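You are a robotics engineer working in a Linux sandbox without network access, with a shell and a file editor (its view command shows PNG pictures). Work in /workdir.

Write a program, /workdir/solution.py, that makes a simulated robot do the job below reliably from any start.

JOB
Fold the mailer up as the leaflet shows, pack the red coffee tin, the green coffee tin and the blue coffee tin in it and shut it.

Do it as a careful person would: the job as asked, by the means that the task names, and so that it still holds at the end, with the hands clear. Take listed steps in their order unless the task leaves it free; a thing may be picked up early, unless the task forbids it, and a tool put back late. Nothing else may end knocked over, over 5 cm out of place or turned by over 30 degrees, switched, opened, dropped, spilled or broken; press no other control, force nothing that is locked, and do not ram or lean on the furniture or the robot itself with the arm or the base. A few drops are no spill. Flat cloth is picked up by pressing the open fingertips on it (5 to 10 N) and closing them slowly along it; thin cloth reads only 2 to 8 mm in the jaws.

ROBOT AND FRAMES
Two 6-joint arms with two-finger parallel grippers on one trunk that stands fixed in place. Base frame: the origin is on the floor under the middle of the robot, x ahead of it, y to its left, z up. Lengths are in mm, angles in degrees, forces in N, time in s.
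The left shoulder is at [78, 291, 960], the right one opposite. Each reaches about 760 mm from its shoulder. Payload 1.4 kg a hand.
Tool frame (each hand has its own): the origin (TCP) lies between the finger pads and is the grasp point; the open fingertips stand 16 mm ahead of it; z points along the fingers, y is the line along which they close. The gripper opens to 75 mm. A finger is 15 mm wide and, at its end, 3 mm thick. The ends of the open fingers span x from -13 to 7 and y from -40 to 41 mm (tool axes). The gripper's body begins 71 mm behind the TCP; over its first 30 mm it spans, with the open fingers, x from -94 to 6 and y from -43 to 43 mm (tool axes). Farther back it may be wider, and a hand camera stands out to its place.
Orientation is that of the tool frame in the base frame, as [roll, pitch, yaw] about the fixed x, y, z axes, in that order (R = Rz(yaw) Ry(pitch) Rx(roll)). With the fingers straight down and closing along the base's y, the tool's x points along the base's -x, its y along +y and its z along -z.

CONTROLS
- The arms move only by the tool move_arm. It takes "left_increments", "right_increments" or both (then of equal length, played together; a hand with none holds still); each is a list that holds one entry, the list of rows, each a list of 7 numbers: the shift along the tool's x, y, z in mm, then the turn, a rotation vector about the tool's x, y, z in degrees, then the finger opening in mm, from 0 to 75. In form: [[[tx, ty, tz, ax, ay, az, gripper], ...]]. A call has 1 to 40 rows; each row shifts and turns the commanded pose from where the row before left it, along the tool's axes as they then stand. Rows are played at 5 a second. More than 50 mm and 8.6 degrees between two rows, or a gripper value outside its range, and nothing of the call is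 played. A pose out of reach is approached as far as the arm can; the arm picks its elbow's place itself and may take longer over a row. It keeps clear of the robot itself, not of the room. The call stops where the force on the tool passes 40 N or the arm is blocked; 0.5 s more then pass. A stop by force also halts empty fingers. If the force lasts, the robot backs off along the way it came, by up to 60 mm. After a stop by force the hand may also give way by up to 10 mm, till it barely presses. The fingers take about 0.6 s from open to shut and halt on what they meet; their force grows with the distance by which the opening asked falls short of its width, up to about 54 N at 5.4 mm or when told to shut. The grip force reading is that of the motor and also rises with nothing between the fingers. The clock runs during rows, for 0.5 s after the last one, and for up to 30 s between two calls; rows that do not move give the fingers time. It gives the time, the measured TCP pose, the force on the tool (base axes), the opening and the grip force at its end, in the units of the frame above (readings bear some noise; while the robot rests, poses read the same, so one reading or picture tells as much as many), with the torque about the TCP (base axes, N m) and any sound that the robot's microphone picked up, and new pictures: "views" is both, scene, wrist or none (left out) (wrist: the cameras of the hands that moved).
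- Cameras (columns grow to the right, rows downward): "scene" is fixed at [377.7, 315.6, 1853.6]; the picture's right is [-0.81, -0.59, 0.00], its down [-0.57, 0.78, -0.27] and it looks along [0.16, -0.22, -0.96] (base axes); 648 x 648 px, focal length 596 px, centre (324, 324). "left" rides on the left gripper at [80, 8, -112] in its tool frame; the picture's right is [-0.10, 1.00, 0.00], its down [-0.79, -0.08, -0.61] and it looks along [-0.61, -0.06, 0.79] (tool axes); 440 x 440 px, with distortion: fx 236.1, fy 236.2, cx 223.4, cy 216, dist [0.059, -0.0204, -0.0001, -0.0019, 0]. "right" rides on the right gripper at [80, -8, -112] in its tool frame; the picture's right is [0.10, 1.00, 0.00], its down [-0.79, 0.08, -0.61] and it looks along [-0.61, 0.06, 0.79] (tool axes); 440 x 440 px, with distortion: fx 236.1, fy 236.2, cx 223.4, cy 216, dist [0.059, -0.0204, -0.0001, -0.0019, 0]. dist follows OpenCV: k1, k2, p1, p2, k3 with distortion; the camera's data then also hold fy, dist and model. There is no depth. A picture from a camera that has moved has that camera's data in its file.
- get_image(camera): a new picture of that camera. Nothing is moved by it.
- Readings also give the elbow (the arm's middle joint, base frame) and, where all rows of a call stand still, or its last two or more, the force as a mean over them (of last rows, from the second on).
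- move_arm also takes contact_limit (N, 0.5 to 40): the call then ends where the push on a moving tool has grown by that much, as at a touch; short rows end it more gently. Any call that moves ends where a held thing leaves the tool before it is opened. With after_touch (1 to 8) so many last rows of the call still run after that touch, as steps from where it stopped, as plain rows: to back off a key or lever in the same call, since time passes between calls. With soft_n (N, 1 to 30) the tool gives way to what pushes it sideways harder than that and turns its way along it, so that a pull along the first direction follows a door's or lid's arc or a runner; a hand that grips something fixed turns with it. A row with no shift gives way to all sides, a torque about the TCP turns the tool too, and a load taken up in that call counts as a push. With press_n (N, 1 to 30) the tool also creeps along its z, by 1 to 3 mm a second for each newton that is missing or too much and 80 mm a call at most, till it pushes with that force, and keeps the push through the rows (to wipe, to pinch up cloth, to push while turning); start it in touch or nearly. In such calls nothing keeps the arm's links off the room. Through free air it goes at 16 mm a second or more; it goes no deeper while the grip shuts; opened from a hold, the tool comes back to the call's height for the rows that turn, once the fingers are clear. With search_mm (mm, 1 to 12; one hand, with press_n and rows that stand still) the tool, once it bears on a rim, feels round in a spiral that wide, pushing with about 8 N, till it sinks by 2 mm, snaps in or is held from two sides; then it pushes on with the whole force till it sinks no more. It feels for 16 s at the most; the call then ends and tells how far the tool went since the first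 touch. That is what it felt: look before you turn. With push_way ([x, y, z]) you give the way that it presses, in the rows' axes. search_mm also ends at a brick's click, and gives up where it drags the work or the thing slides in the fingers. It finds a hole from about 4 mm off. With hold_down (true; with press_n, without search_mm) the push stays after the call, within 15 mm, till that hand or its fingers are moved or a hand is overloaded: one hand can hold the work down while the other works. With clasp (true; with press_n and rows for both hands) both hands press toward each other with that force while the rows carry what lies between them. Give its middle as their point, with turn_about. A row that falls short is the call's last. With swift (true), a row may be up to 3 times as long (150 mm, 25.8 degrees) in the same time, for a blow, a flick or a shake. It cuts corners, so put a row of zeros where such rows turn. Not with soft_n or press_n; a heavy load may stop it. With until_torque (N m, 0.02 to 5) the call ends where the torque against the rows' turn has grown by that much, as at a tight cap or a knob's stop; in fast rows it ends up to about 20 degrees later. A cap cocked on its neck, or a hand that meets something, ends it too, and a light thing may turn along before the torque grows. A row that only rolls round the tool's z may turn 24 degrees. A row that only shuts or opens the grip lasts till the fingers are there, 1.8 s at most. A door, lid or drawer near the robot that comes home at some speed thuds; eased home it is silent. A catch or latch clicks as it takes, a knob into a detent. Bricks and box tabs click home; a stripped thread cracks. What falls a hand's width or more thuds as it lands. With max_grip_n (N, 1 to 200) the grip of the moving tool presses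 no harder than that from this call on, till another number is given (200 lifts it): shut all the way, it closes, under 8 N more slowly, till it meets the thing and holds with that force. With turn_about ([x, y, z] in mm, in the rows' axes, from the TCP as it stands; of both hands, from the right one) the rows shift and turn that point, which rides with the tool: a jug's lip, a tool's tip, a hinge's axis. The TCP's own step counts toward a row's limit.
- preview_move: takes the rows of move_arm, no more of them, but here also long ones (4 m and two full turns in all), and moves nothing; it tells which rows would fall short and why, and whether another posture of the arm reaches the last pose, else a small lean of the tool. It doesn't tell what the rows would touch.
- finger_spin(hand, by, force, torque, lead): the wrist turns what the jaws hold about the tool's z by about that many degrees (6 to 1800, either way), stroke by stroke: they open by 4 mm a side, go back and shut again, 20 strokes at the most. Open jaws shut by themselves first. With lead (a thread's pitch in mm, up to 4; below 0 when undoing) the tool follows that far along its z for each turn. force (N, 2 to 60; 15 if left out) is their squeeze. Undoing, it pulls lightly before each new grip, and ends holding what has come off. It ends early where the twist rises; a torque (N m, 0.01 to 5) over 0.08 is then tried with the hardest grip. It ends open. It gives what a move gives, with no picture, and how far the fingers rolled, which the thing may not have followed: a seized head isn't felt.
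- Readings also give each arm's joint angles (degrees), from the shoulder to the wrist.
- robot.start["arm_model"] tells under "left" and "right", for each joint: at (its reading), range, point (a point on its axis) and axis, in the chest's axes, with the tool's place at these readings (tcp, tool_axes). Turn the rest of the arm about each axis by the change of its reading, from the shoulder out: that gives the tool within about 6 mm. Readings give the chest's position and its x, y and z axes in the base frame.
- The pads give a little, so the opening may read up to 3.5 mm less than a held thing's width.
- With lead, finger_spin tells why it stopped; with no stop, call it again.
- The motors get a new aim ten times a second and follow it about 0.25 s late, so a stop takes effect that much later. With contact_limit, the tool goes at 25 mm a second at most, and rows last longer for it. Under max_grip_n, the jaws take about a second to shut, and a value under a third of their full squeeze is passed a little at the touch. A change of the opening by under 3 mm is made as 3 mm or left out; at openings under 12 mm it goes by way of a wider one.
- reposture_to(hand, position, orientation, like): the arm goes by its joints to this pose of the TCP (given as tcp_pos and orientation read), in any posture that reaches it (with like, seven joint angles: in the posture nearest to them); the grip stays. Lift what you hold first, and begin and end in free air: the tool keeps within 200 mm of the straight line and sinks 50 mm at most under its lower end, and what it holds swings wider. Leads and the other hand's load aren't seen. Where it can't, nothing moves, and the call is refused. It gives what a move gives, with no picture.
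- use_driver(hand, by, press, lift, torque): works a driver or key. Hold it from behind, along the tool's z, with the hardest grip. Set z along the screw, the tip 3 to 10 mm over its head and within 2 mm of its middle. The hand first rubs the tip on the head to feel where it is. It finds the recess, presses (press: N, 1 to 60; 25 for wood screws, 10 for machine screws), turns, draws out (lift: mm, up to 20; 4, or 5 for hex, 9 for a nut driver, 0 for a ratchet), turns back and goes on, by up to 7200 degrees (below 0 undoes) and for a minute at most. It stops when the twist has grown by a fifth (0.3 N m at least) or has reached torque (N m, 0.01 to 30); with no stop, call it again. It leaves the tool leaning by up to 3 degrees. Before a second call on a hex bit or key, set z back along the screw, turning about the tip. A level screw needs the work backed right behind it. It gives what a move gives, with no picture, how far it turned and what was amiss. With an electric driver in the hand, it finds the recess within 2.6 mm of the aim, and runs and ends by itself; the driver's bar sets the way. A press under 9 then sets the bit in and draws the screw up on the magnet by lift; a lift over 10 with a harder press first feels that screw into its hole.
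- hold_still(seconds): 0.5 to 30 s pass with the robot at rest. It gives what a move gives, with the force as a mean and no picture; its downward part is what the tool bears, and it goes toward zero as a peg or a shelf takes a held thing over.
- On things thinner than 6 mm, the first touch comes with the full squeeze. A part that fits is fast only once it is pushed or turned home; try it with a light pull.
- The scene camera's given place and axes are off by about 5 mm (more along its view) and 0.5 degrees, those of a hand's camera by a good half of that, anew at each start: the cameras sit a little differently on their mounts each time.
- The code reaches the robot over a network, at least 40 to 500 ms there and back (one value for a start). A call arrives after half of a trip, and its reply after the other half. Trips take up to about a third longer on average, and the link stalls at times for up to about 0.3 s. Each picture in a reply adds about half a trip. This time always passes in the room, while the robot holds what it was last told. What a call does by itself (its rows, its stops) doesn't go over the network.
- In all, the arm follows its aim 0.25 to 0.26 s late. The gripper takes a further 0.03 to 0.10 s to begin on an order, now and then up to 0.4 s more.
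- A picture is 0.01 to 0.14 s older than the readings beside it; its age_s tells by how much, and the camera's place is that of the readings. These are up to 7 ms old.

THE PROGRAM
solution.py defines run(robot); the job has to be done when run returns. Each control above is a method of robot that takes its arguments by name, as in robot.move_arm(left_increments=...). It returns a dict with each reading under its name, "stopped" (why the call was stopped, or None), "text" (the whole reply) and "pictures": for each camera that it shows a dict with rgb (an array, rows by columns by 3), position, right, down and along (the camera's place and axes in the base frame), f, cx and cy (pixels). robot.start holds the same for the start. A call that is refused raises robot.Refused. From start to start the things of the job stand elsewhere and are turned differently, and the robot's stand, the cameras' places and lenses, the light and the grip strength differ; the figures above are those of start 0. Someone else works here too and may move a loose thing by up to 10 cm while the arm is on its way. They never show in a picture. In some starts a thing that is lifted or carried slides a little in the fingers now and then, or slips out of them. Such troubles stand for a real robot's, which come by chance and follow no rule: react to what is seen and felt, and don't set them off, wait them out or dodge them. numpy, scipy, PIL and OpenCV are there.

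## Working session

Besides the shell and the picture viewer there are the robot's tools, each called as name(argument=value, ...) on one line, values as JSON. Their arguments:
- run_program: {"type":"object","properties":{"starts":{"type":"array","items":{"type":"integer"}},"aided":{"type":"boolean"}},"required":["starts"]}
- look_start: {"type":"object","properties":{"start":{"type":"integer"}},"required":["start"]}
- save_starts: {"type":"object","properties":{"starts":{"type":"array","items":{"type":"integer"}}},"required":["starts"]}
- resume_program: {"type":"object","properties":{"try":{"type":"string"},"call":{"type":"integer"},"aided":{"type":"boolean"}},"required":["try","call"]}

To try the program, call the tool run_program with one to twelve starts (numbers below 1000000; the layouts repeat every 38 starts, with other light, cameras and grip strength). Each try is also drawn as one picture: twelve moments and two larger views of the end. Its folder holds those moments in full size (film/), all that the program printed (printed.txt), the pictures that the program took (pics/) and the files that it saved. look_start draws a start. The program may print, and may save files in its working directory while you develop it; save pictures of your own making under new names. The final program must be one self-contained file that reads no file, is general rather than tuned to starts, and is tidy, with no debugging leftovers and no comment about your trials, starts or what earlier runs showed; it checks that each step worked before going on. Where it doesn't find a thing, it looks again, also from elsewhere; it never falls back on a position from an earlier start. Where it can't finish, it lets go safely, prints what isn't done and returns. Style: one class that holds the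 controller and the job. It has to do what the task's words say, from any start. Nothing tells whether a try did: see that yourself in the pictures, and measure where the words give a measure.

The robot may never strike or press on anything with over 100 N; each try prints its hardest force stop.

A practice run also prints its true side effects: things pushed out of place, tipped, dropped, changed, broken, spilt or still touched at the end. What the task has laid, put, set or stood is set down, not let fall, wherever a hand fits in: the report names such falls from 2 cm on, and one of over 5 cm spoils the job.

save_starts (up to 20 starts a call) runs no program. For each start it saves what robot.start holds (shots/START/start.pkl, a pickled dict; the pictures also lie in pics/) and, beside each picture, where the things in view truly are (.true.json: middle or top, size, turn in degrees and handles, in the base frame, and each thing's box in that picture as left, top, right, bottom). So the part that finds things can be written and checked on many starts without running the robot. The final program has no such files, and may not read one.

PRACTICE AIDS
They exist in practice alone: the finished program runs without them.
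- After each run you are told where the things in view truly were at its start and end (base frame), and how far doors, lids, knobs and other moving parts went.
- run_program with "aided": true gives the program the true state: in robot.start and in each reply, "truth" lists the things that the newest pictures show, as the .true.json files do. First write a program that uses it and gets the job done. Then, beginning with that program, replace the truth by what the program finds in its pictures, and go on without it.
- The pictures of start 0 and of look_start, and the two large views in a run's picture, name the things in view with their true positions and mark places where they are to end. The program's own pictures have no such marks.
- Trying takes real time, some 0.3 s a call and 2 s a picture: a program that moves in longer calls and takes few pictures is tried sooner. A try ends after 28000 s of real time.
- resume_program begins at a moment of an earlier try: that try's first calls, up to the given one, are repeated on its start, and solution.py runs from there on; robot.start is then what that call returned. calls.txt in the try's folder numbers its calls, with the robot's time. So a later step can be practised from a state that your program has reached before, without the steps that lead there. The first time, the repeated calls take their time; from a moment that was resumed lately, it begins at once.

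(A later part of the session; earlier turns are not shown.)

```bash
cd /workdir && sed -n 520,1000p solution.py
```

```text
def draw_tin(eye, middle, lid, plane, ticks):
    """Where a tin shows paint that faces up, bare metal, and upright faces, on a level plane round a point."""
    ring = np.array([(cos(a), sin(a), 0) for a in range(0, 360, 15)]) @ axes(lid, X + Z).T
    half, front = TIN_HEIGHT / 2, np.sign(dot(eye - middle, lid))
    parts = ([(3, -half, half), (1, half)] if lid[2] else
             [(1, -half, 10), (2, 10, half)][::int(front)] + [(3, front * half)] * bool(abs(dot(eye - middle, lid)) > half))
    canvas = np.zeros((len(ticks), len(ticks)), np.uint8)
    for kind, *ends in parts:
        points = np.concatenate([middle + end * lid + TIN_RADIUS * ring for end in ends])
        points = eye + (points - eye) * (eye[2] - plane[2]) / (eye[2] - points[:, 2:]) - plane
        cv2.fillConvexPoly(canvas, cv2.convexHull(np.round(points[:, 1::-1] - ticks[0]).astype(np.int32)), kind)
    return (canvas[..., None] == [1, 2, 3]).astype(np.float32)


def fit_tin(picture, camera, place, level, colour):
    """The tin near this place, on its side or upright: score, its top, and the way to its lid."""
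    near, ticks = np.r_[place, TABLE + level + TIN_RADIUS], np.arange(-115, 115.1)
    view = top_view(picture, camera, near[0] + ticks, near[1] + ticks, level + TIN_RADIUS)
    paint, tint, light = paint_of(view)[COLOURS.index(colour)], abs(view[..., 0] - view[..., 2]), view.mean(2)
    metal = np.clip(2.5 - 3 * tint / (np.median(tint) + .01), 0, 1) * (1 - paint)
    dark = np.clip(3 * (np.median(light) - light) - .6, 0, 1)
    layers = np.dstack([2 * paint - 1, 1.5 * metal - paint - .2, np.maximum(paint, dark) - .3])
    layers = (layers * (light > 0)[..., None]).astype(np.float32)
    fits = []
    for lid in [Z] + [np.array([cos(a), sin(a), 0]) for a in range(0, 360, 6)]:
        half = TIN_HEIGHT / 2 if lid[2] else TIN_RADIUS
        middle = near + (half - TIN_RADIUS) * Z
        drawn = draw_tin(camera[:3, 3], middle, lid, near, ticks[30:-30])
        match = cv2.matchTemplate(layers, drawn, cv2.TM_CCORR)
        off = np.array(np.unravel_index(match.argmax(), match.shape)) - 30
        fits.append((match.max(), match.max() / max(drawn.sum(), 1), middle + [*off, half], lid))
    return max(fits, key=lambda fit: fit[0])[1:]


def find_fallen(picture, camera, colour):
    """The top of the tin that best fits a small patch of its colour, as if it rested on the board, or None."""
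    xs, ys = WORKTOP
    paint = paint_of(top_view(picture, camera, xs, ys, BOARD_HEIGHT + TIN_RADIUS))[COLOURS.index(colour)]
    blob = ndimage.gaussian_filter(paint, 8) - ndimage.gaussian_filter(paint, 20)
    peaks = (blob == ndimage.maximum_filter(blob, 35)) & (blob > .25) & (ndimage.gaussian_filter(paint, 40) < .22)
    fits = [fit_tin(picture, camera, [xs[i], ys[j]], BOARD_HEIGHT, colour) for i, j in np.argwhere(peaks)]
    return max([(.35, None)] + fits, key=lambda fit: fit[0])[1]


def find_leaflet(picture, camera):
    """The outline of the white stand behind the mailer, as it shows on the table, or None."""
    xs, ys = np.arange(300, 1000, 4.), np.arange(-400, 700, 4.)
    view = top_view(picture, camera, xs, ys, 0)
    tint, light = view[..., 0] - view[..., 2], view.mean(2)
    table = (xs[:, None] < 650) & (light > 0)
    white = (tint < .4 * np.median(tint[table])) & (light > np.median(light[table]) - .3) & (xs[:, None] > 600)
    white = ndimage.binary_closing(ndimage.binary_opening(white, iterations=2), iterations=2)
    labels, count = ndimage.label(white)
    if not count:
        return None
    i, j = np.nonzero(labels == 1 + np.bincount(labels[white] - 1).argmax())
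    hull = cv2.convexHull(np.column_stack([xs[i], ys[j]]).astype(np.float32))[:, 0]
    corners = cv2.approxPolyDP(hull, 4, True)[:, 0].astype(float)
    return corners if len(corners) > 2 else None


def find_fingertip(picture, guess):
    """The middle of the last bit of the dark finger whose end lies near this pixel, or None."""
    x0, y0 = int(guess[0]) - 22, int(guess[1]) - 20
    grey = picture['rgb'][y0:y0 + 46, x0:x0 + 45].astype(np.float32).sum(2)
    dark, bright = np.percentile(grey[-8:], 10), np.median(grey[:8])
    square = np.ones((3, 3))
    labels, _ = ndimage.label(ndimage.binary_opening(grey < dark + .4 * (bright - dark), square), square)
    foot = labels[-2][labels[-2] > 0]
    if bright < 2 * dark + 30 or not len(foot):
        return None
    finger = labels == np.bincount(foot).argmax()
    top = finger.any(1).argmax()
    near = ndimage.binary_dilation(finger, square, 2)
    around, core = ndimage.binary_dilation(near, square, 2) & ~near, ndimage.binary_erosion(finger, square)
    around[top + 8:], core[top + 10:] = False, False
    if not 4 <= top <= 34 or not core.any():
        return None
    dark, bright = np.median(grey[core]), np.median(grey[around])
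    cover = np.clip((bright - grey) / max(bright - dark, 1), 0, 1) * near
    rows = np.arange(47)
    depth = np.interp(45 * (picture['f'] / 236) ** 2, np.r_[0, np.cumsum(cover.sum(1))] + rows * 1e-6, rows)
    return np.array([x0, y0]) + ndimage.center_of_mass(np.clip(depth - rows[:-1], 0, 1)[:, None] * cover)[::-1]


# ---------------------------------------------------------------- the arms

TIP = np.array([2.5, 0, 14])                           # the end of the shut fingers, tool frame
CORE = np.array([-44, 0, -86])                         # the middle of the gripper's body
STIFFNESS = np.array([300, 380, 220, 13, 13.5, 10.])   # of the joints, N m / rad
FLEX = .13                                             # give that the joints' readings miss
UPPER_ARM, FOREARM, ELBOW_BEND = 264., 252.2, 13.77
BULK = np.array([[86, 0, -120, 32], [-44, 0, -166, 40], [-4, 43, -53, 38], [-4, -43, -53, 38], [-78, 48, -60, 34],
                 [-78, -48, -60, 34], [0, 33, 5, 28], [0, -33, 5, 28.]])   # balls round a hand
RAISE = np.array([0, -1, 1 / 3, 0, 0, 0])              # the joints' motion that lifts a hand
NOTHING = np.zeros((0, 3))
Way = namedtuple('Way', 'pose grip force at', defaults=(None, None, None, TIP))


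def shoulder(hand):
    return np.array([60., -300. * SIDE[hand], 960.])


def bearings(azimuth):
    zero = np.zeros_like(azimuth)
    return np.stack([cos(azimuth), sin(azimuth), zero], -1), np.stack([-sin(azimuth), cos(azimuth), zero], -1)


def solve_arm(hand, T):
    """The joint angles for tool poses in the base frame, and how far the arm is stretched."""
    x, z = T[..., :3, 0], T[..., :3, 2]
    wrist = T[..., :3, 3] - 166.5 * z - 44 * x - shoulder(hand)
    azimuth = angle_of(wrist[..., 1], wrist[..., 0])
    radial, across = bearings(azimuth)
    pitch = angle_of(dot(z, radial), z[..., 2]) % 360
    link = radial * sin(pitch)[..., None] + Z * cos(pitch)[..., None]
    r, h = dot(wrist - 73.9 * link, radial) - 20, (wrist - 73.9 * link)[..., 2]
    stretch = np.hypot(r, h)
    elbow = np.degrees(np.arccos(np.clip(
        (stretch ** 2 - UPPER_ARM ** 2 - FOREARM ** 2) / (2 * UPPER_ARM * FOREARM), -1, 1)))
    q2 = angle_of(r, h) - angle_of(FOREARM * sin(elbow), UPPER_ARM + FOREARM * cos(elbow))
    q3 = elbow + ELBOW_BEND
    q5 = np.degrees(np.arcsin(np.clip(dot(z, across), -1, 1)))
    x0 = np.cross(across, link)
    return np.stack([azimuth, q2, q3, pitch - q2 - q3, q5, angle_of(dot(x, np.cross(z, x0)), dot(x, x0))], -1), stretch


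def joints(hand, T):
    return solve_arm(hand, T)[0]


def arm_chain(hand, q):
    """The points from shoulder to wrist, and the tool's pose, for joint angles."""
    _, q2, q3, q4, q5, q6 = np.moveaxis(q[..., None], -2, 0)
    radial, across = bearings(q[..., 0])
    upper, fore, link = (radial * sin(a) + Z * cos(a) for a in (q2, q2 + q3 - ELBOW_BEND, q2 + q3 + q4))
    chain = np.cumsum([shoulder(hand) + 20 * radial, UPPER_ARM * upper, FOREARM * fore, 73.9 * link], 0)
    z, x0 = link * cos(q5) + across * sin(q5), np.cross(across, link)
    x = x0 * cos(q6) + np.cross(z, x0) * sin(q6)
    T = np.tile(np.eye(4), (*z.shape[:-1], 1, 1))
    T[..., :3, :] = np.stack([x, np.cross(z, x), z, chain[-1] + 166.5 * z + 44 * x], -1)
    return chain, T


def tool_at(hand, q):
    return arm_chain(hand, q)[1]


def reach_margin(hand, T, offsets):
    """About how many mm tool poses keep from the arm's limits and from the robot's trunk."""
    q, stretch = solve_arm(hand, T)
    T = tool_at(hand, q - offsets)
    balls = T[..., :3, :3] @ BULK[:, :3].T + T[..., :3, 3:]
    trunk = np.hypot(np.maximum(balls[..., 0, :] - 150, 0), np.maximum(balls[..., 2, :] - 850, 0)) - BULK[:, 3]
    wrist = T[..., :3, 3] - 166.5 * T[..., :3, 2] - 44 * T[..., :3, 0]
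    chest = np.hypot(np.maximum(wrist[..., 0] - 60, 0), np.maximum(abs(wrist[..., 1]) - 200, 0)) - 115
    spare = 3 * ([118, 175, 88, 88, 118] - abs(q - offsets)[..., 1:])
    return np.min([trunk.min(-1), chest, spare.min(-1), UPPER_ARM + FOREARM - stretch], 0)


def joint_lead(hand, q, force, at):
    """How far the soft joints must be led for the tool point to push with this force."""
    J = np.array([carry(tool_at(hand, q + d), at) - carry(tool_at(hand, q), at) for d in np.eye(6) * .01])
    return np.degrees(J / 1000 / np.radians(.01) @ force / STIFFNESS) * (1 + FLEX)


def digging(hand, T, way):
    """How much harder the fingertip presses down for each newton that holds it back along this way."""
    q = joints(hand, T)
    along, up = (carry(tool_at(hand, q + joint_lead(hand, q, f, TIP)), TIP)[2] - carry(T, TIP)[2] for f in (way, Z))
    return along / up


@cache
def hand_points(hand, grip):
    """Points on the fingers, the gripper's body, the camera and the wrist, tool frame."""
    points = []
    for z in np.arange(14, -72, -7.):
        back = np.interp(-z, [-16, 0, 24, 39, 48, 50], [-3, -20, -40, -60, -85, -94])
        thick = np.interp(14 - z, [0, 20, 40, 65, 85], [2.75, 6, 11, 21, 24])
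        for x in np.linspace(back, 7, max(2, int((7 - back) / 14))):
            y = min(grip / 2 + (thick if x > -45 else min(thick, 10)), max(43, grip / 2 + 3))
            points += [(x, y, z), (x, -y, z)]
    points += [(x, y, z) for x in np.linspace(-94, 6, 6) for y in (-43, 0, 43) for z in (-71, -101)]
    points += [(85 + x, y - 8 * SIDE[hand], z - 122) for x in (-17, 17) for y in (-15, 15) for z in (-17, 17)]
    points += [(x, 0, -118) for x in range(0, 70, 15)]
    points += [(33 * cos(a) - 44, 33 * sin(a), z) for a in range(0, 360, 45) for z in (-125, -165, -195)]
    return np.array(points)


def body_distance(points):
    """How far points (tool frame) lie outside the gripper's body; below 0 inside it."""
    beyond = abs(points - CORE) - [50, 43, 15]
    return norm(np.maximum(beyond, 0), axis=-1) + np.minimum(beyond.max(-1), 0)


def arm_points(hand, T):
    """Points on the wrist motor, which juts out sideways, and under the forearm, base frame."""
    q = joints(hand, T)
    (_, elbow, bend, wrist), across = arm_chain(hand, q)[0], bearings(q[0])[1]
    out = unit(np.cross(T[:3, 2], across))
    ring = np.arange(0, 360, 45)[:, None]
    motor = [wrist + out * length + 28 * (across * cos(ring) + np.cross(out, across) * sin(ring)) for length in (50, 78)]
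    under = unit(np.cross(across, bend - elbow))
    return np.concatenate(motor + [p + 42 * (across * cos(ring) + under * sin(ring)) for p in np.linspace(elbow, bend, 6)])


def tip_at(p, R, at=TIP):
    """The tool pose that puts a tool point at p."""
    return pose(np.asarray(p, float) - R @ at, R)


def across_jaws(hand, lean, yaw=0, ahead=0):
    """Leaning in from the hand's own side, camera toward the robot, jaws closing across the mailer."""
    s = SIDE[hand]
    return rot(X, ahead) @ rot(Z, -s * yaw) @ axes([-s * sin(lean), 0, -cos(lean)], -Y)


def along_jaws(hand, lean, ahead=0, yaw=0):
    """Leaning in from the hand's own side, camera outward, jaws closing from front to back."""
    s = SIDE[hand]
    return rot(Z, -s * yaw) @ rot(X, ahead) @ axes([-s * sin(lean), 0, -cos(lean)], s * X)


def leaning(azimuth, lean, spin=0):
    """Leaning out along an azimuth with the camera behind, then spun about the fingers."""
    return rot(Z, azimuth) @ axes([sin(lean), 0, -cos(lean)], -X) @ rot(Z, spin)


# ---------------------------------------------------------------- the controller and the job

SPOTS = {'red': (-56, -14), 'green': (56, -14), 'blue': (0, 7)}   # where the tins go in the mailer
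# The edges that are lifted first: x, y, how much wider than the panel the jaws open, and how far they roll.
EDGES = {'right inner': (238, 0, 10.5, 39), 'front': (-55, -128.7, 8, 42),
         'left inner': (-238, 0, 10.5, 39), 'left wing': (-150, 195, 9.5, 42)}
EARS = [name for name in NAMES if name.endswith('ear')]
TRIES = 7
PARKS = (45, 70, 20, -50)   # how far an arm may be swung outward to clear the view
LOCKED = {'wall': 90, 'top': 81, 'inner': 98, 'front ear': 90, 'back ear': 90}
SLIGHT = {'lid': 20, 'tuck': 12, 'left wing': 10, 'right wing': 10}   # less than this springs back
SHUT = {'lid': 90, 'tuck': 89}
STATIONS = np.array([(x, y, yaw) for x in range(330, 491, 10) for y in range(0, 301, 10)
                     for yaw in range(-110, -54, 5)], float)


class Packer:
    """Looks, does the first step that is still to be done, and looks again.

    Poses given to go and travel are in the mailer's frame. A step that goes wrong raises
    RuntimeError and is tried again; LookupError means that the job cannot go on.
    """

    def __init__(self, robot):
        self.robot, self.reply = robot, robot.start
        self.offsets = {h: np.zeros(6) for h in HANDS}      # true less read joint angles
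        self.mounts = {h: np.eye(4) for h in HANDS}         # true against given camera poses
        self.command = {h: self.reading(h) for h in HANDS}  # what the robot was told
        self.target = dict(self.command)                    # where the tool should truly be
        self.lead = {h: np.zeros(6) for h in HANDS}
        self.grip = {h: 75. for h in HANDS}
        self.refused = {h: [] for h in HANDS}               # poses past which an arm did not get
        self.held = NOTHING                                 # points on a carried tin, tool frame
        self.clicks = 0
        self.camera = camera_pose(robot.start['pictures']['scene'])
        self.picture = None
        self.place = on_table(400, 120, -90)
        self.fold = dict.fromkeys(NAMES[1:], 0.)
        self.doubt = {}                                     # about what the last step has left
        self.maybe = []                                     # what else it may have left
        self.done = set()                                   # what is done but hardly shows
        self.attempts, self.attempt = Counter(), 0
        self.tins, self.packed = {}, {}                     # loose: base frame; packed: mailer's frame
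        self.board, self.leaflet = None, None
        self.nearest = 0.                                   # the mailer's least x for the table's edge
        self.rehearsal, self.stages = None, {}

    # ------------------------------------------------------------ moving

    def reading(self, hand):
        R = Rotation.from_euler('xyz', self.reply[f'{hand}_orientation'], degrees=True).as_matrix()
        return pose(self.reply[f'{hand}_tcp_pos'], R)

    def true_joints(self, hand):
        q = joints(hand, self.reading(hand))
        return q + self.offsets[hand] - FLEX * (joints(hand, self.command[hand]) - q)

    def now(self, hand):
        if self.rehearsal is not None:
            return self.aim(hand)
        return inv(self.place) @ tool_at(hand, self.true_joints(hand))

    def aim(self, hand):
        return inv(self.place) @ self.target[hand]

    def reach(self, hand, T):
        refused = [norm((T - A) * [50, 50, 50, 1], axis=(-2, -1)) - 20 for A in self.refused[hand]]
        return np.min([reach_margin(hand, T, self.offsets[hand]), *refused], 0)

    def width(self, hand):
        return self.reply[f'{hand}_grip_width']

    def load(self, hand):
        """The force and the torque on the tool, in the mailer's axes."""
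        force = self.reply.get(f'{hand}_mean force', self.reply[f'{hand}_contact_force'])
        return force @ self.place[:3, :3], self.reply[f'{hand}_torque'] @ self.place[:3, :3]

    def check(self, fine, trouble):
        if not fine and self.rehearsal is None:
            raise RuntimeError(trouble)

    def settle(self, hand):
        """Takes the place where the tool is as the one it was told."""
        self.command[hand], self.lead[hand] = self.reading(hand), np.zeros(6)
        self.target[hand] = tool_at(hand, self.true_joints(hand))

    def rows_to(self, ways, step, turn, by_joints):
        """The rows, equally many for each hand, that lead on to these ways."""
        legs, count = {}, 1
        for hand, way in ways.items():
            start = self.target[hand]
            end = start if way.pose is None else self.place @ way.pose
            self.check(solve_arm(hand, end)[1] < UPPER_ARM + FOREARM + 10, 'too far off for the arm')
            lead = self.lead[hand] if way.pose is None else np.zeros(6)
            if way.force is not None:
                lead = joint_lead(hand, joints(hand, end), self.place[:3, :3] @ way.force, way.at)
            if way.grip is not None:
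                self.grip[hand] = float(np.clip(way.grip, 0, 75))
            legs[hand] = start, end, lead

        def commands(hand, n):
            start, end, lead = legs[hand]
            first, last, whole = joints(hand, start), joints(hand, end), twist(inv(start) @ end)
            return [self.command[hand]] + [
                tool_at(hand, (first + (last - first) * t if by_joints else joints(hand, start @ motion(whole * t)))
                        - self.offsets[hand] + self.lead[hand] + (lead - self.lead[hand]) * t)
                for t in np.arange(1, n + 1) / n]

        while True:
            chains = {hand: commands(hand, count) for hand in legs}
            rows = {hand: [twist(inv(a) @ b) for a, b in zip(c, c[1:])] for hand, c in chains.items()}
            longest = max(max(norm(r[:3]) / step, norm(r[3:]) / turn) for rs in rows.values() for r in rs)
            if longest < 1.15:
                break
            self.check(count < 200, 'no smooth way for the arm')
            count = int(np.ceil(count * longest))
        for hand, (_, end, lead) in legs.items():
            self.command[hand], self.target[hand], self.lead[hand] = chains[hand][-1], end, lead
        return {hand: [[*map(float, r), self.grip[hand]] for r in rs] for hand, rs in rows.items()}

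    def go(self, plan, step=30, turn=7, rest=0, by_joints=False, holding=False, **options):
        """Leads each hand of the plan through its ways (or plain poses), in rows of about step mm."""
        plan = {hand: [w if isinstance(w, Way) else Way(w) for w in ways] for hand, ways in plan.items()}
        if self.rehearsal is not None:
            for hand, ways in plan.items():
                for way in ways:
                    before = self.aim(hand)
                    self.grip[hand] = self.grip[hand] if way.grip is None else way.grip
                    self.target[hand] = self.target[hand] if way.pose is None else self.place @ way.pose
                    self.rehearsal.append((hand, self.aim(hand) if by_joints else before, self.aim(hand),
                                           self.grip[hand]))
            return
        rows, ends = {hand: [] for hand in plan}, []
        before = [dict(state) for state in (self.command, self.target, self.lead, self.grip)]
        for k in range(max(map(len, plan.values()))):
            try:
                leg = self.rows_to({h: ways[min(k, len(ways) - 1)] for h, ways in plan.items()}, step, turn, by_joints)
            except RuntimeError:
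                self.command, self.target, self.lead, self.grip = before
                raise
            for hand in plan:
                rows[hand] += leg[hand]
            ends.append(len(rows[hand]))
        for hand in plan:
            rows[hand] += [[0.] * 6 + [self.grip[hand]]] * rest
        views = options.pop('views', 'none')
        for first in range(0, ends[-1] + rest, 40):
            shown = {'views': views} if first + 40 >= ends[-1] + rest and views != 'none' else {}
            self.reply = self.robot.move_arm(
                **{f'{hand}_increments': [rows[hand][first:first + 40]] for hand in plan}, **options, **shown)
            self.clicks += str(self.reply.get('heard')).count('click')
            stopped = self.reply['stopped']
            if stopped or 'out of reach' in self.reply['text']:
                slipped = bool(stopped) and 'left the tool' in stopped
                for hand in HANDS if stopped and not slipped else plan:
                    self.settle(hand)
                    if re.search(f'{hand} hand out of reach(?!.*other arm)', self.reply['text']):
                        self.refused[hand].append(self.target[hand])
                self.check(slipped and not holding, stopped or 'out of reach')
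                row = re.search(r'row (\d+)', stopped)
                k = np.searchsorted(ends, first + int(row.group(1))) if row else 0
                self.go({hand: ways[min(k, len(ways) - 1):] for hand, ways in plan.items()},
                        step, turn, rest, by_joints, views=views, **options)
                return

    def keep_off(self, points, but=None):
        """How far each point (base frame) keeps from the loose tins, their board and the leaflet."""
        flat, height = points[..., :2], points[..., 2] - TABLE
        gaps = [tin_distance(top, points) for colour, top in self.tins.items() if colour != but]
        if self.board is not None:
            gaps.append(np.hypot(np.maximum(outside(self.board, flat), 0), np.maximum(height - BOARD_HEIGHT, 0)))
        if self.leaflet is not None:
            gaps.append(outside(self.leaflet, flat - height[..., None] * [.3, 0]))
        return np.min(gaps + [np.full(height.shape, 999.)], 0)

    def room(self, hand, T, grip=0, tips=0, place=None, but=None):
        """The least of a pose's reach margin and its hand's distance to things; tips mm are left out."""
        place = self.place if place is None else place
        T, own = place @ T, hand_points(hand, grip)
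        own = own[own[:, 2] <= TIP[2] - tips]
        points = np.r_[carry(T, own), carry(T, self.held), arm_points(hand, T)]
        near, edges = carry(inv(place), points), carry(inv(T) @ place, mark_points(panel_frames(self.fold)))
        return min(self.reach(hand, T), self.keep_off(points, but).min(), near[:, 2].min(),
                   card_distance(self.fold, near), body_distance(edges).min() - HALF_CARD,
                   *(tin_distance([*spot, TIN_HEIGHT + 3], near).min() for spot in self.packed.values()))

    def raised(self, hand, T, by):
        """The pose that the tool has after the arm is swung up at the shoulder."""
        return inv(self.place) @ tool_at(hand, joints(hand, self.place @ T) + by * RAISE)

    def route(self, hand, T, grip, wanted):
        """Poses that lead by the joints to T with room to spare, or with as much as there is."""
        if self.rehearsal is not None:
            return [T]
        ends = np.array([self.aim(hand), T])
        first, last = joints(hand, self.place @ ends)
        least = np.array([self.room(hand, A, grip) for A in ends]) - 3

        def pose_at(q):
            return inv(self.place) @ tool_at(hand, q)

        def spare(vias):
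            """The least room beyond what is wanted, which is less near the two ends."""
            q = [first, *vias, last]
            poses = [pose_at(a + (b - a) * t) for a, b in zip(q, q[1:])
                     for t in np.linspace(1, 0, 4 + int(abs(b - a).max() / 6), False)]
            return min(self.room(hand, A, grip) - min(wanted, *least + .1 * norm(ends[:, :3, 3] - A[:3, 3], axis=1))
                       for A in poses)

        rng, best = np.random.default_rng(0), (-np.inf, None)
        lifts = ((0, 0), (0, 12), (12, 0), (12, 12), (0, 26), (26, 0), (26, 26), (40, 40))
        for k in range(120):
            vias = ([first, last] + np.outer(lifts[k], RAISE) if k < len(lifts) else
                    best[1] + rng.normal(0, (4, 8, 14)[k % 3], (2, 6)) * (rng.random((2, 1)) < .7))
            best = max(best, (spare(vias), vias), key=lambda c: c[0])
            if best[0] >= (0 if k < len(lifts) - 1 else -4):
                break
        return [*map(pose_at, best[1]), T]

    def travel(self, plan, grip=0, wanted=25, **options):
        """Takes each hand of the plan through free air to its pose."""
        self.go({hand: [Way(A, grip) for A in self.route(hand, T, round(self.width(hand)) if grip is None else grip, wanted)]
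                 for hand, T in plan.items()}, by_joints=True, **options)

    def park(self, azimuths=PARKS[:1]):
        """Raises the hands to where the arms hide the least of the work from the scene camera."""
        eye = self.camera[:3, 3]
        work = np.array([*carry(self.place, mark_points(panel_frames(self.fold))[::4]), *self.tins.values()])
        if not self.tins:
            work = np.array([(x, y, TABLE) for x in range(250, 700, 60) for y in range(-400, 450, 60)])
        sight = unit(work - eye)

        def hidden(hand, q):
            chain, T = arm_chain(hand, q)
            chain = np.r_[chain, carry(T, [CORE, TIP, [85, 0, -122]])]
            body = np.linspace(chain[:-1], chain[1:], 5).reshape(-1, 3) - eye
            return np.clip(85 - norm(np.cross(body[:, None], sight), axis=-1).min(0), 0, 40).sum()

        postures = {hand: min((np.array([-SIDE[hand] * a, 5, 90, 80, 0, 0.]) for a in azimuths if a > 0 or hand == 'left'),
                              key=partial(hidden, hand)) for hand in HANDS}
        try:
            for hands in (['right'], ['left']) if postures['left'][0] < 0 else (HANDS,):
                self.travel({hand: inv(self.place) @ tool_at(hand, postures[hand]) for hand in hands}, None, max_grip_n=200)
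        except RuntimeError as trouble:
            print(f'parking: {trouble}')
            self.let_go()
        for hand in HANDS[::-1]:
            self.reposture(hand, postures[hand])

    def reposture(self, hand, true):
```

```bash
cd /workdir && sed -n 1000,1400p solution.py
```

```text
    def reposture(self, hand, true):
        """Goes to these true joint angles by an absolute command, which ends the drift of the increments."""
        q, s = true - self.offsets[hand], SIDE[hand]
        T = tool_at(hand, q)
        try:
            self.reply = self.robot.reposture_to(
                hand=hand, position=T[:3, 3].tolist(),
                orientation=Rotation.from_matrix(T[:3, :3]).as_euler('xyz', degrees=True).tolist(),
                like=np.array([s * q[0], q[1], 0, q[2], q[3], 90 - s * q[4], s * q[5]]).tolist())
        except self.robot.Refused as trouble:
            print(f'parking: {trouble}')
        else:
            self.command[hand], self.target[hand], self.lead[hand] = T, tool_at(hand, true), np.zeros(6)

    def let_go(self):
        """Eases off, opens the fingers a little and backs both hands out of the work."""
        self.held = NOTHING
        waiting = list(HANDS)
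        for hand in HANDS * 2:
            T = self.now(hand)
            gripping = self.width(hand) > self.grip[hand] + 1.5
            grip = min(self.width(hand) + 20, 75) if gripping else self.grip[hand]
            if hand in waiting and (gripping or self.room(hand, T, grip) < 35):
                ways = [T @ shift(0, 0, -80), shift(0, 0, 80) @ T, shift(0, 0, 50) @ T @ shift(0, 0, -50),
                        self.raised(hand, T, 14)]
                out = max(ways, key=lambda A: min(self.room(hand, A, grip), 40) + A[2, 3] / 50)
                try:
                    self.go({hand: [Way(T, grip), T, T, out]}, step=15, by_joints=True, max_grip_n=200)
                    waiting.remove(hand)
                except RuntimeError as trouble:
                    print(f'backing the {hand} hand out: {trouble}')
    # ------------------------------------------------------------ looking

    def snap(self, camera='scene'):
        return with_layers(self.robot.get_image(camera=camera)['pictures'][camera])

    def hand_camera(self, hand, picture):
        """The true pose of the hand's camera for a picture taken at the last reading."""
        return (tool_at(hand, self.true_joints(hand)) @ inv(self.reading(hand))
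                @ camera_pose(picture) @ self.mounts[hand])

    def find_blank(self):
        """Finds the flat blank anywhere on the table, with the scene camera as it is given."""
        for azimuths in (PARKS, (70,), (20,)):
            self.park(azimuths)
            self.picture = self.snap()
            self.camera = camera_pose(self.picture)
            middle = on_table(400, 120, -90)
            self.place = middle @ search_place(self.picture, inv(middle) @ self.camera, {}, 300, range(-90, 91, 2), 3.)
            if self.fit_scene_camera() > 200:
                return
        raise LookupError('the mailer was not found')

    def fit_scene_camera(self):
        """Sets the scene camera by the flat blank, whose place is taken as known."""
        view = inv(self.place) @ self.camera
        view = inv(search_place(self.picture, view, {}, 40, range(-4, 5))) @ view
        view, _, agree = fit_camera(self.picture, view, (10, 10, 10, .5, .5, .5))
        self.camera = self.place @ view
        return agree

    def viewpoints(self, hand, count=12):
        """Tool poses, as unlike each other as can be, from which the hand's camera sees the blank."""
        rng, found = np.random.default_rng(0), []
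        for _ in range(4000):
            R = axes([*rng.normal(0, .5, 2), -1], rng.normal(size=3))
            sight = R @ unit([-.3, 0, .95])
            eye = [*rng.uniform(-70, 70, 2), 0] + 40 * Y - sight * rng.uniform(220, 360)
            T = pose(eye - R @ [80, 0, -112], R)
            if sight[2] < -.65 and 75 < T[2, 3] < 210 and self.reach(hand, self.place @ T) > 15:
                found.append(T)
        found = [T for T in found[:400] if self.keep_off(carry(self.place @ T, hand_points(hand, 75))).min() > 45
                 and carry(T, hand_points(hand, 75))[:, 2].min() > 60]
        q = np.array([joints(hand, self.place @ T) for T in found]) * [2, 1, 1, 1, 1, .6]
        chosen = [0]
        while len(chosen) < min(count, len(found)):
            chosen.append(norm(q[:, None] - q[chosen], axis=-1).min(1).argmax())
        return [found[i] for i in sorted(chosen, key=lambda i: q[i, 5])]

    def study_blank(self, hand):
        """Pictures of the blank from the hand, each with the joint angles and the camera's mount."""
        shots = []
        for T in self.viewpoints(hand):
            try:
                self.travel({hand: T}, 75, 45, rest=1, views='wrist')
            except RuntimeError as trouble:
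                print(f'looking at the blank: {trouble}')
                self.park()
                continue
            picture = with_layers(self.reply['pictures'][hand])
            shots.append((picture, self.true_joints(hand) - self.offsets[hand],
                          inv(self.reading(hand)) @ camera_pose(picture), self.width(hand)))
        return shots

    def fit_arms(self, shots):
        """Finds the joints' offsets, the cameras' mounts and the blank's place from such pictures."""
        spread = np.r_[20, 20, 3, [2, 2, 2, 2, 2, 4, 2, 2, 3, .3, .3, .3] * 2]
        x, fingers = np.zeros(27), []

        def parts(x, hand):
            own = x[3 + 12 * HANDS.index(hand):]
            return self.place @ pose([x[0], x[1], 0], rot(Z, x[2])), own[:6], motion(own[6:12])

        def predicted(x, hand, q, mount):
            place, offsets, error = parts(x, hand)
            return inv(place) @ tool_at(hand, q + offsets) @ mount @ error

        for hand in HANDS:
            tips = []
            for picture, _, mount, width in shots[hand]:
                ends = np.array([[5.3, s * (width / 2 + 1.8), 12.4] for s in (1, -1)])
                pixels = [find_fingertip(picture, p) for p in project(picture, mount, ends)]
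                if all(p is not None for p in pixels):
                    tips.append((picture, mount, ends, np.array(pixels)))
            fingers.append(tips)
        for rough in (True, False):
            seen = []
            for hand in HANDS:
                for picture, q, mount, _ in shots[hand]:
                    view = predicted(x, hand, q, mount)
                    if rough:
                        view = inv(search_place(picture, view, {}, 50, range(-9, 10))) @ view
                    view, covariance, agree = fit_camera(picture, view, (30, 30, 30, 8, 8, 8))
                    if agree > 100:
                        weight = np.linalg.cholesky(inv(2 * covariance + np.diag([.3] * 3 + [.01] * 3))).T
                        seen.append((hand, q, mount, view, weight))

            def misfits(x):
                views = [w @ twist(inv(predicted(x, hand, q, mount)) @ view) for hand, q, mount, view, w in seen]
                ends = [np.median([(pixels - project(picture, mount @ parts(x, hand)[2], ends)).ravel()
                                   for picture, mount, ends, pixels in tips], 0) / .4
                        for hand, tips in zip(HANDS, fingers) if tips]
                return np.concatenate(views + ends + [x / spread])

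            x = least_squares(misfits, x, x_scale=spread, loss='soft_l1', diff_step=None, max_nfev=25).x
        good = Counter(hand for hand, q, mount, view, _ in seen
                       if norm(carry(view @ inv(mount), TIP) - carry(predicted(x, hand, q, mount) @ inv(mount), TIP)) < 4)
        place = parts(x, 'left')[0]
        for hand in HANDS:
            _, offsets, self.mounts[hand] = parts(x, hand)
            self.target[hand] = tool_at(hand, joints(hand, self.target[hand]) + offsets - self.offsets[hand])
            self.offsets[hand] = offsets
        self.place = place
        return min(good[hand] for hand in HANDS)

    def calibrate(self):
        """Brings the arms and all three cameras into one frame, by looking at the flat blank."""
        for _ in range(4):
            self.find_blank()
            self.leaflet = find_leaflet(self.picture, self.camera)
            self.find_tins(self.picture, self.camera)
            before, shots = place_of(self.place), {}
            for hand in HANDS:
                self.park()
                shots[hand] = self.study_blank(hand)
            self.look()
            if norm((place_of(self.place) - before) * [1, 1, 4]) < 3 and self.fit_arms(shots) >= 5:
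                self.fit_scene_camera()
                self.leaflet = find_leaflet(self.picture, self.camera)
                self.nearest = self.place[0, 3] - 70
                return
        raise LookupError('the arms could not be calibrated')

    def find_tins(self, picture, camera):
        """Updates the tins that this picture shows, and finds their board while they stand in a row."""
        lids = [lid for lid in find_lids(picture, camera, *WORKTOP, BOARD_HEIGHT + TIN_HEIGHT, 3) if lid[0] > .9]
        if len(lids) == 3 and not self.locked():
            places = np.array([place for _, place, _ in lids])
            _, extent, (along, across) = np.linalg.svd(places - places.mean(0))
            if abs(extent[0] - 134) < 8 and extent[1] < 5 or self.board is None:
                self.board = np.array([places.mean(0) + a * along + b * across
                                       for a, b in ((145, 55), (145, -55), (-145, -55), (-145, 55))])
        named = []
        for _, place, (r, g, b) in sorted(lids, key=lambda lid: -np.ptp(lid[2])):
            likeness = {'red': r - g - .1, 'green': g - max(r, b) + .05, 'blue': b - g}
            colour = max((c for c in COLOURS if c not in named), key=likeness.get)
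            named.append(colour)
            self.note_tin(colour, np.r_[place, TABLE + BOARD_HEIGHT + TIN_HEIGHT], camera)

    def level_at(self, point):
        """The height over the table of what a tin rests on there."""
        if self.in_mailer(carry(inv(self.place), point)):
            return 2 * HALF_CARD
        return BOARD_HEIGHT * (self.board is not None and outside(self.board, point[:2]) < 0)

    def note_tin(self, colour, top, camera):
        """Notes a tin whose top was found as if it stood on the board.

        One that has fallen into the mailer counts as loose, so long as there is hope of setting it right.
        """
        top = top + (top - camera[:3, 3]) * (BOARD_HEIGHT - self.level_at(top)) / (camera[2, 3] - top[2])
        local = carry(inv(self.place), top)
        self.tins.pop(colour, None)
        placed = self.packed.pop(colour, None) is not None or self.attempts[f'pack the {colour} tin'] > 4
        if placed and self.in_mailer(local):
            self.packed[colour] = local[:2]
        else:
            self.tins[colour] = top

    def search_tins(self, colour):
        """Looks for a tin that has fallen over or is hidden, from above and then with the hands' cameras."""
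        def found(picture, camera):
            self.find_tins(picture, camera)
            if colour not in {**self.tins, **self.packed}:
                top = find_fallen(picture, camera, colour)
                if top is not None:
                    self.note_tin(colour, top, camera)
            self.check(colour not in self.packed, f'the {colour} tin is left as it fell into the mailer')
            return colour in self.tins

        if self.attempt not in (3, 5) and found(self.picture, self.camera):
            return
        for hand in HANDS[::-1]:
            for azimuth in (15, -15, -45):
                T = tool_at(hand, np.array([-SIDE[hand] * azimuth, 15, 75, 85, 0, 0.]))
                self.travel({hand: inv(self.place) @ T}, 75, rest=1, views='wrist')
                picture = self.reply['pictures'][hand]
                if found(picture, self.hand_camera(hand, picture)):
                    return self.park()
            self.park()
        raise LookupError(f'the {colour} tin was not found')

    def sight_tin(self, hand, colour):
        """Corrects a tin's place by the picture from the hand above it, and gives the way to its lid."""
        picture, top = self.reply['pictures'][hand], self.tins.pop(colour)
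        camera, level = self.hand_camera(hand, picture), self.level_at(top)
        (score, place, _), = find_lids(picture, camera, *top[:2, None] + np.arange(-62, 62.1), level + TIN_HEIGHT, 1)
        upright = np.r_[place, TABLE + level + TIN_HEIGHT]
        fit, seen, lid = fit_tin(picture, camera, top[:2], level, colour)
        facing = dot(lid, unit(camera[:3, 3] - seen)) > .5   # such a lid can look as round as a level one
        if lid[2] or fit < .45 or rim_shine(picture, camera, upright) > .14 and not facing:
            seen, lid = upright, Z
            self.check(score > .7 and norm(place - top[:2]) < 30, f'the {colour} tin is not where it was')
        self.tins[colour] = seen
        return lid @ self.place[:3, :3]

    def locked(self):
        return [hand for hand in HANDS if self.fold[f'{hand} inner'] > 85 and self.fold[f'{hand} wall'] > 84]

    def lid_lowered(self):
        return len(self.packed) == len(COLOURS) and self.fold['lid'] > 22

    def in_mailer(self, point):
        return len(self.locked()) == 2 and abs(point[0]) < 100 and abs(point[1]) < 66

    def expect(self, angles, doubt, others=()):
        """Notes what a step should leave of these creases, and the doubt about them and others."""
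        self.fold.update(angles)
        self.doubt.update(dict.fromkeys(angles, doubt), **dict(others))

    def usual_doubt(self):
        """The creases that may have been nudged since the last look."""
        doubt = {'lid': 4} if self.locked() else {}
        for wall in ('front', 'back'):
            if self.fold[wall] > 30 and not self.locked():
                doubt[wall] = 6
            for hand in HANDS:
                if self.fold[wall] > 30 and f'{hand} raised' not in self.done:
                    doubt[f'{hand} {wall} ear'] = 10
        return doubt

    def look(self):
        """Parks the arms and finds the mailer's place and creases, and the tins."""
        doubt = {name: d for name, d in {**self.usual_doubt(), **self.doubt}.items() if d}
        self.fold.update({name: 0. for name, least in SLIGHT.items() if self.fold[name] < least})
        fits = []
        for azimuths, reach in ((PARKS, 120), ((70,), 240), ((20,), 240)):
            self.park(azimuths)
            self.picture = self.snap()
            for other in [{}] + self.maybe:
                *fit, score = fit_mailer(self.picture, self.camera, self.place, {**self.fold, **other}, doubt, reach)
                fits.append((*fit, score - 4 * bool(other)))
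            place, fold, agree, _ = max(fits, key=lambda fit: fit[3])
            if agree > .5:
                break
            doubt = {name: max(d, 20) for name, d in doubt.items()}
        if agree < .4:
            raise LookupError('the mailer was lost from sight')
        self.place, self.fold, self.doubt, self.maybe = place, fold, {}, []
        for ear in EARS:
            if doubt.get(ear, 0) >= 40:   # just swung in; unless it shows plainly, it is swung in again
                contrast, angle = find_ear(self.picture, inv(place) @ self.camera, fold, ear)
                fold[ear] = angle if contrast > .27 * .8 ** self.attempts[ear] else -60
                self.attempts[ear] += 1
        if not self.lid_lowered():
            self.find_tins(self.picture, self.camera)
        if joints('left', self.target['left'])[0] < 0:
            self.park()

    def confirm(self):
        """Makes sure that the mailer still lies where it was last seen."""
        if self.rehearsal is None:
            picture, view = self.snap(), inv(self.place) @ self.camera
            moved = search_place(picture, view, self.fold, 110, range(-20, 21, 4))
            here, there = (evidence(picture, inv(T) @ view, self.fold, 3)[0] for T in (np.eye(4), moved))
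            self.check(there < here + 25 or norm(place_of(moved) * [1, 1, 2]) < 7, 'the mailer has been moved')

    # ------------------------------------------------------------ where the mailer lies for each step

    def rehearse(self):
        """Runs through the steps without moving, and notes each one's poses and the room it takes."""
        kept = {k: copy(getattr(self, k)) for k in ('place', 'tins', 'board', 'leaflet', 'target', 'grip',
                                                   'fold', 'doubt', 'maybe', 'done', 'rehearsal')}
        self.place, self.tins, self.board, self.leaflet = on_table(420, 150, -85), {}, None, None
        self.fold = dict.fromkeys(self.fold, 0.)
        for name, act, _ in self.steps():
            self.rehearsal, points = [], [mark_points(panel_frames(self.fold))]
            if act.func == self.pack:
                self.travel({'right': pose([*SPOTS[act.args[0]], 100], along_jaws('right', 20, 0, 10))}, 68)
            else:
                act()
            for hand, start, end, grip in self.rehearsal:
                whole = twist(inv(start) @ end)
                points += [carry(start @ motion(whole * t), hand_points(hand, round(grip)))
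                           for t in np.linspace(1, 0, 1 + int(norm(whole[:3]) / 12))]
            points = np.concatenate(points)
            points = points[np.argsort(points[:, 2])]
            points = points[np.unique(np.round(points[:, :2] / 10), axis=0, return_index=True)[1]]
            poses = {hand: np.array([r[2] for r in self.rehearsal if r[0] == hand]) for hand in HANDS}
            self.stages[name] = poses, points[points[:, 2] < 110]
        vars(self).update(kept)

    def stage_margins(self, name, places):
        """For each place of the mailer, the least margin of the arms and of the room in this step."""
        poses, points = self.stages[name]
        frames = np.array([on_table(*p) for p in places])
        margins = np.min([self.reach(hand, frames[:, None] @ T).min(1) for hand, T in poses.items() if len(T)], 0)
        margins = np.minimum(margins, places[:, 0] - self.nearest + 25)
        for i in np.nonzero(margins > -15)[0]:
            margins[i] = min(margins[i], self.keep_off(carry(frames[i], points)).min())
        return margins

    def choose_station(self, name):
        """Where to move the mailer for this step, or None if it lies well enough."""
        here, order = place_of(self.place), list(self.stages)
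        margin = self.stage_margins(name, here[None])[0]
        if margin >= 12:
            return None
        score = np.minimum(self.stage_margins(name, STATIONS), 28)
        if score.max() < margin + 7:
            return None
        near = np.nonzero(score > max(score.max() - 10, margin + 5))[0]
        value, last = score[near] - .02 * norm((STATIONS[near] - here) * [1, 1, 2], axis=1), score[near]
        for later in order[order.index(name) + 1:][:7]:
            last = np.minimum(last, self.stage_margins(later, STATIONS[near]))
            value += .3 * np.clip(last, 0, 24)
        outline = mark_points(panel_frames(self.fold))

        def gap(*places):
            return self.keep_off(np.array([carry(on_table(*p), outline) for p in places])).min()

        def length(a, b):
            return norm((b - a) * [1, 1, 4])

        def clear(a, b):
            return gap(*np.linspace(a, b, 1 + int(length(a, b) / 8))) >= min(12, gap(a) - 1, gap(b) - 1)

        stations = STATIONS[near[np.argsort(-value)]]
        for station in stations:
            if clear(here, station):
                return station
        vias = sorted(STATIONS[::7], key=lambda via: length(here, via) + length(via, stations[0]))
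        return next((via for via in vias if gap(via) > 25 and clear(here, via) and clear(via, stations[0])), None)

    # ------------------------------------------------------------ holding and pushing the mailer

    def pin(self, hand, approach, R, force):
        """Sets the shut fingers on the last point of the approach and leans on it."""
        spot = tip_at(approach[-1], R)
        self.travel({hand: tip_at(approach[0], R)})
        self.confirm()
        self.go({hand: [tip_at(p, R) for p in approach[1:-1]] + [shift(0, 0, 11) @ spot]})
        self.go({hand: [spot, Way(spot, 0, -force * Z)]}, step=4, rest=1)

    def unpin(self, hand, *shifts):
        T = self.aim(hand)
        self.go({hand: [T, shift(0, 0, 8) @ T]}, step=6)
        self.go({hand: [shift(*s) @ T for s in shifts]})

    def clear_table(self, hand):
        """Raises a fingertip that is felt to touch the table, and gives by how much."""
        T, by = self.aim(hand), 0
        while self.rehearsal is None and self.load(hand)[0][2] > 3.5 and by < 7:
            by += 2.5
            self.go({hand: [shift(0, 0, by) @ T]}, rest=1)
        return by

    def pin_floor(self, hand, out, force):
        x = SIDE[hand] * out
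        self.pin(hand, [(x, -25, 130), (x, 0, 70), (x, 5, 3)], along_jaws(hand, 33, 15), force)

    def unpin_floor(self, hand):
        self.unpin(hand, (0, -5, 67), (0, -30, 127), (SIDE[hand] * 50, -40, 150))

    def hold_front(self, hand):
        """Takes the front wall of the finished tray by its faces and leans on it."""
        T = tip_at([SIDE[hand] * 50, -66.5, 47], along_jaws(hand, 45))
        self.travel({hand: T @ shift(0, 0, -70)}, 30)
        self.confirm()
        self.go({hand: [T]}, step=15, rest=1)
        self.go({hand: [Way(grip=0)]}, rest=4, max_grip_n=28)
```

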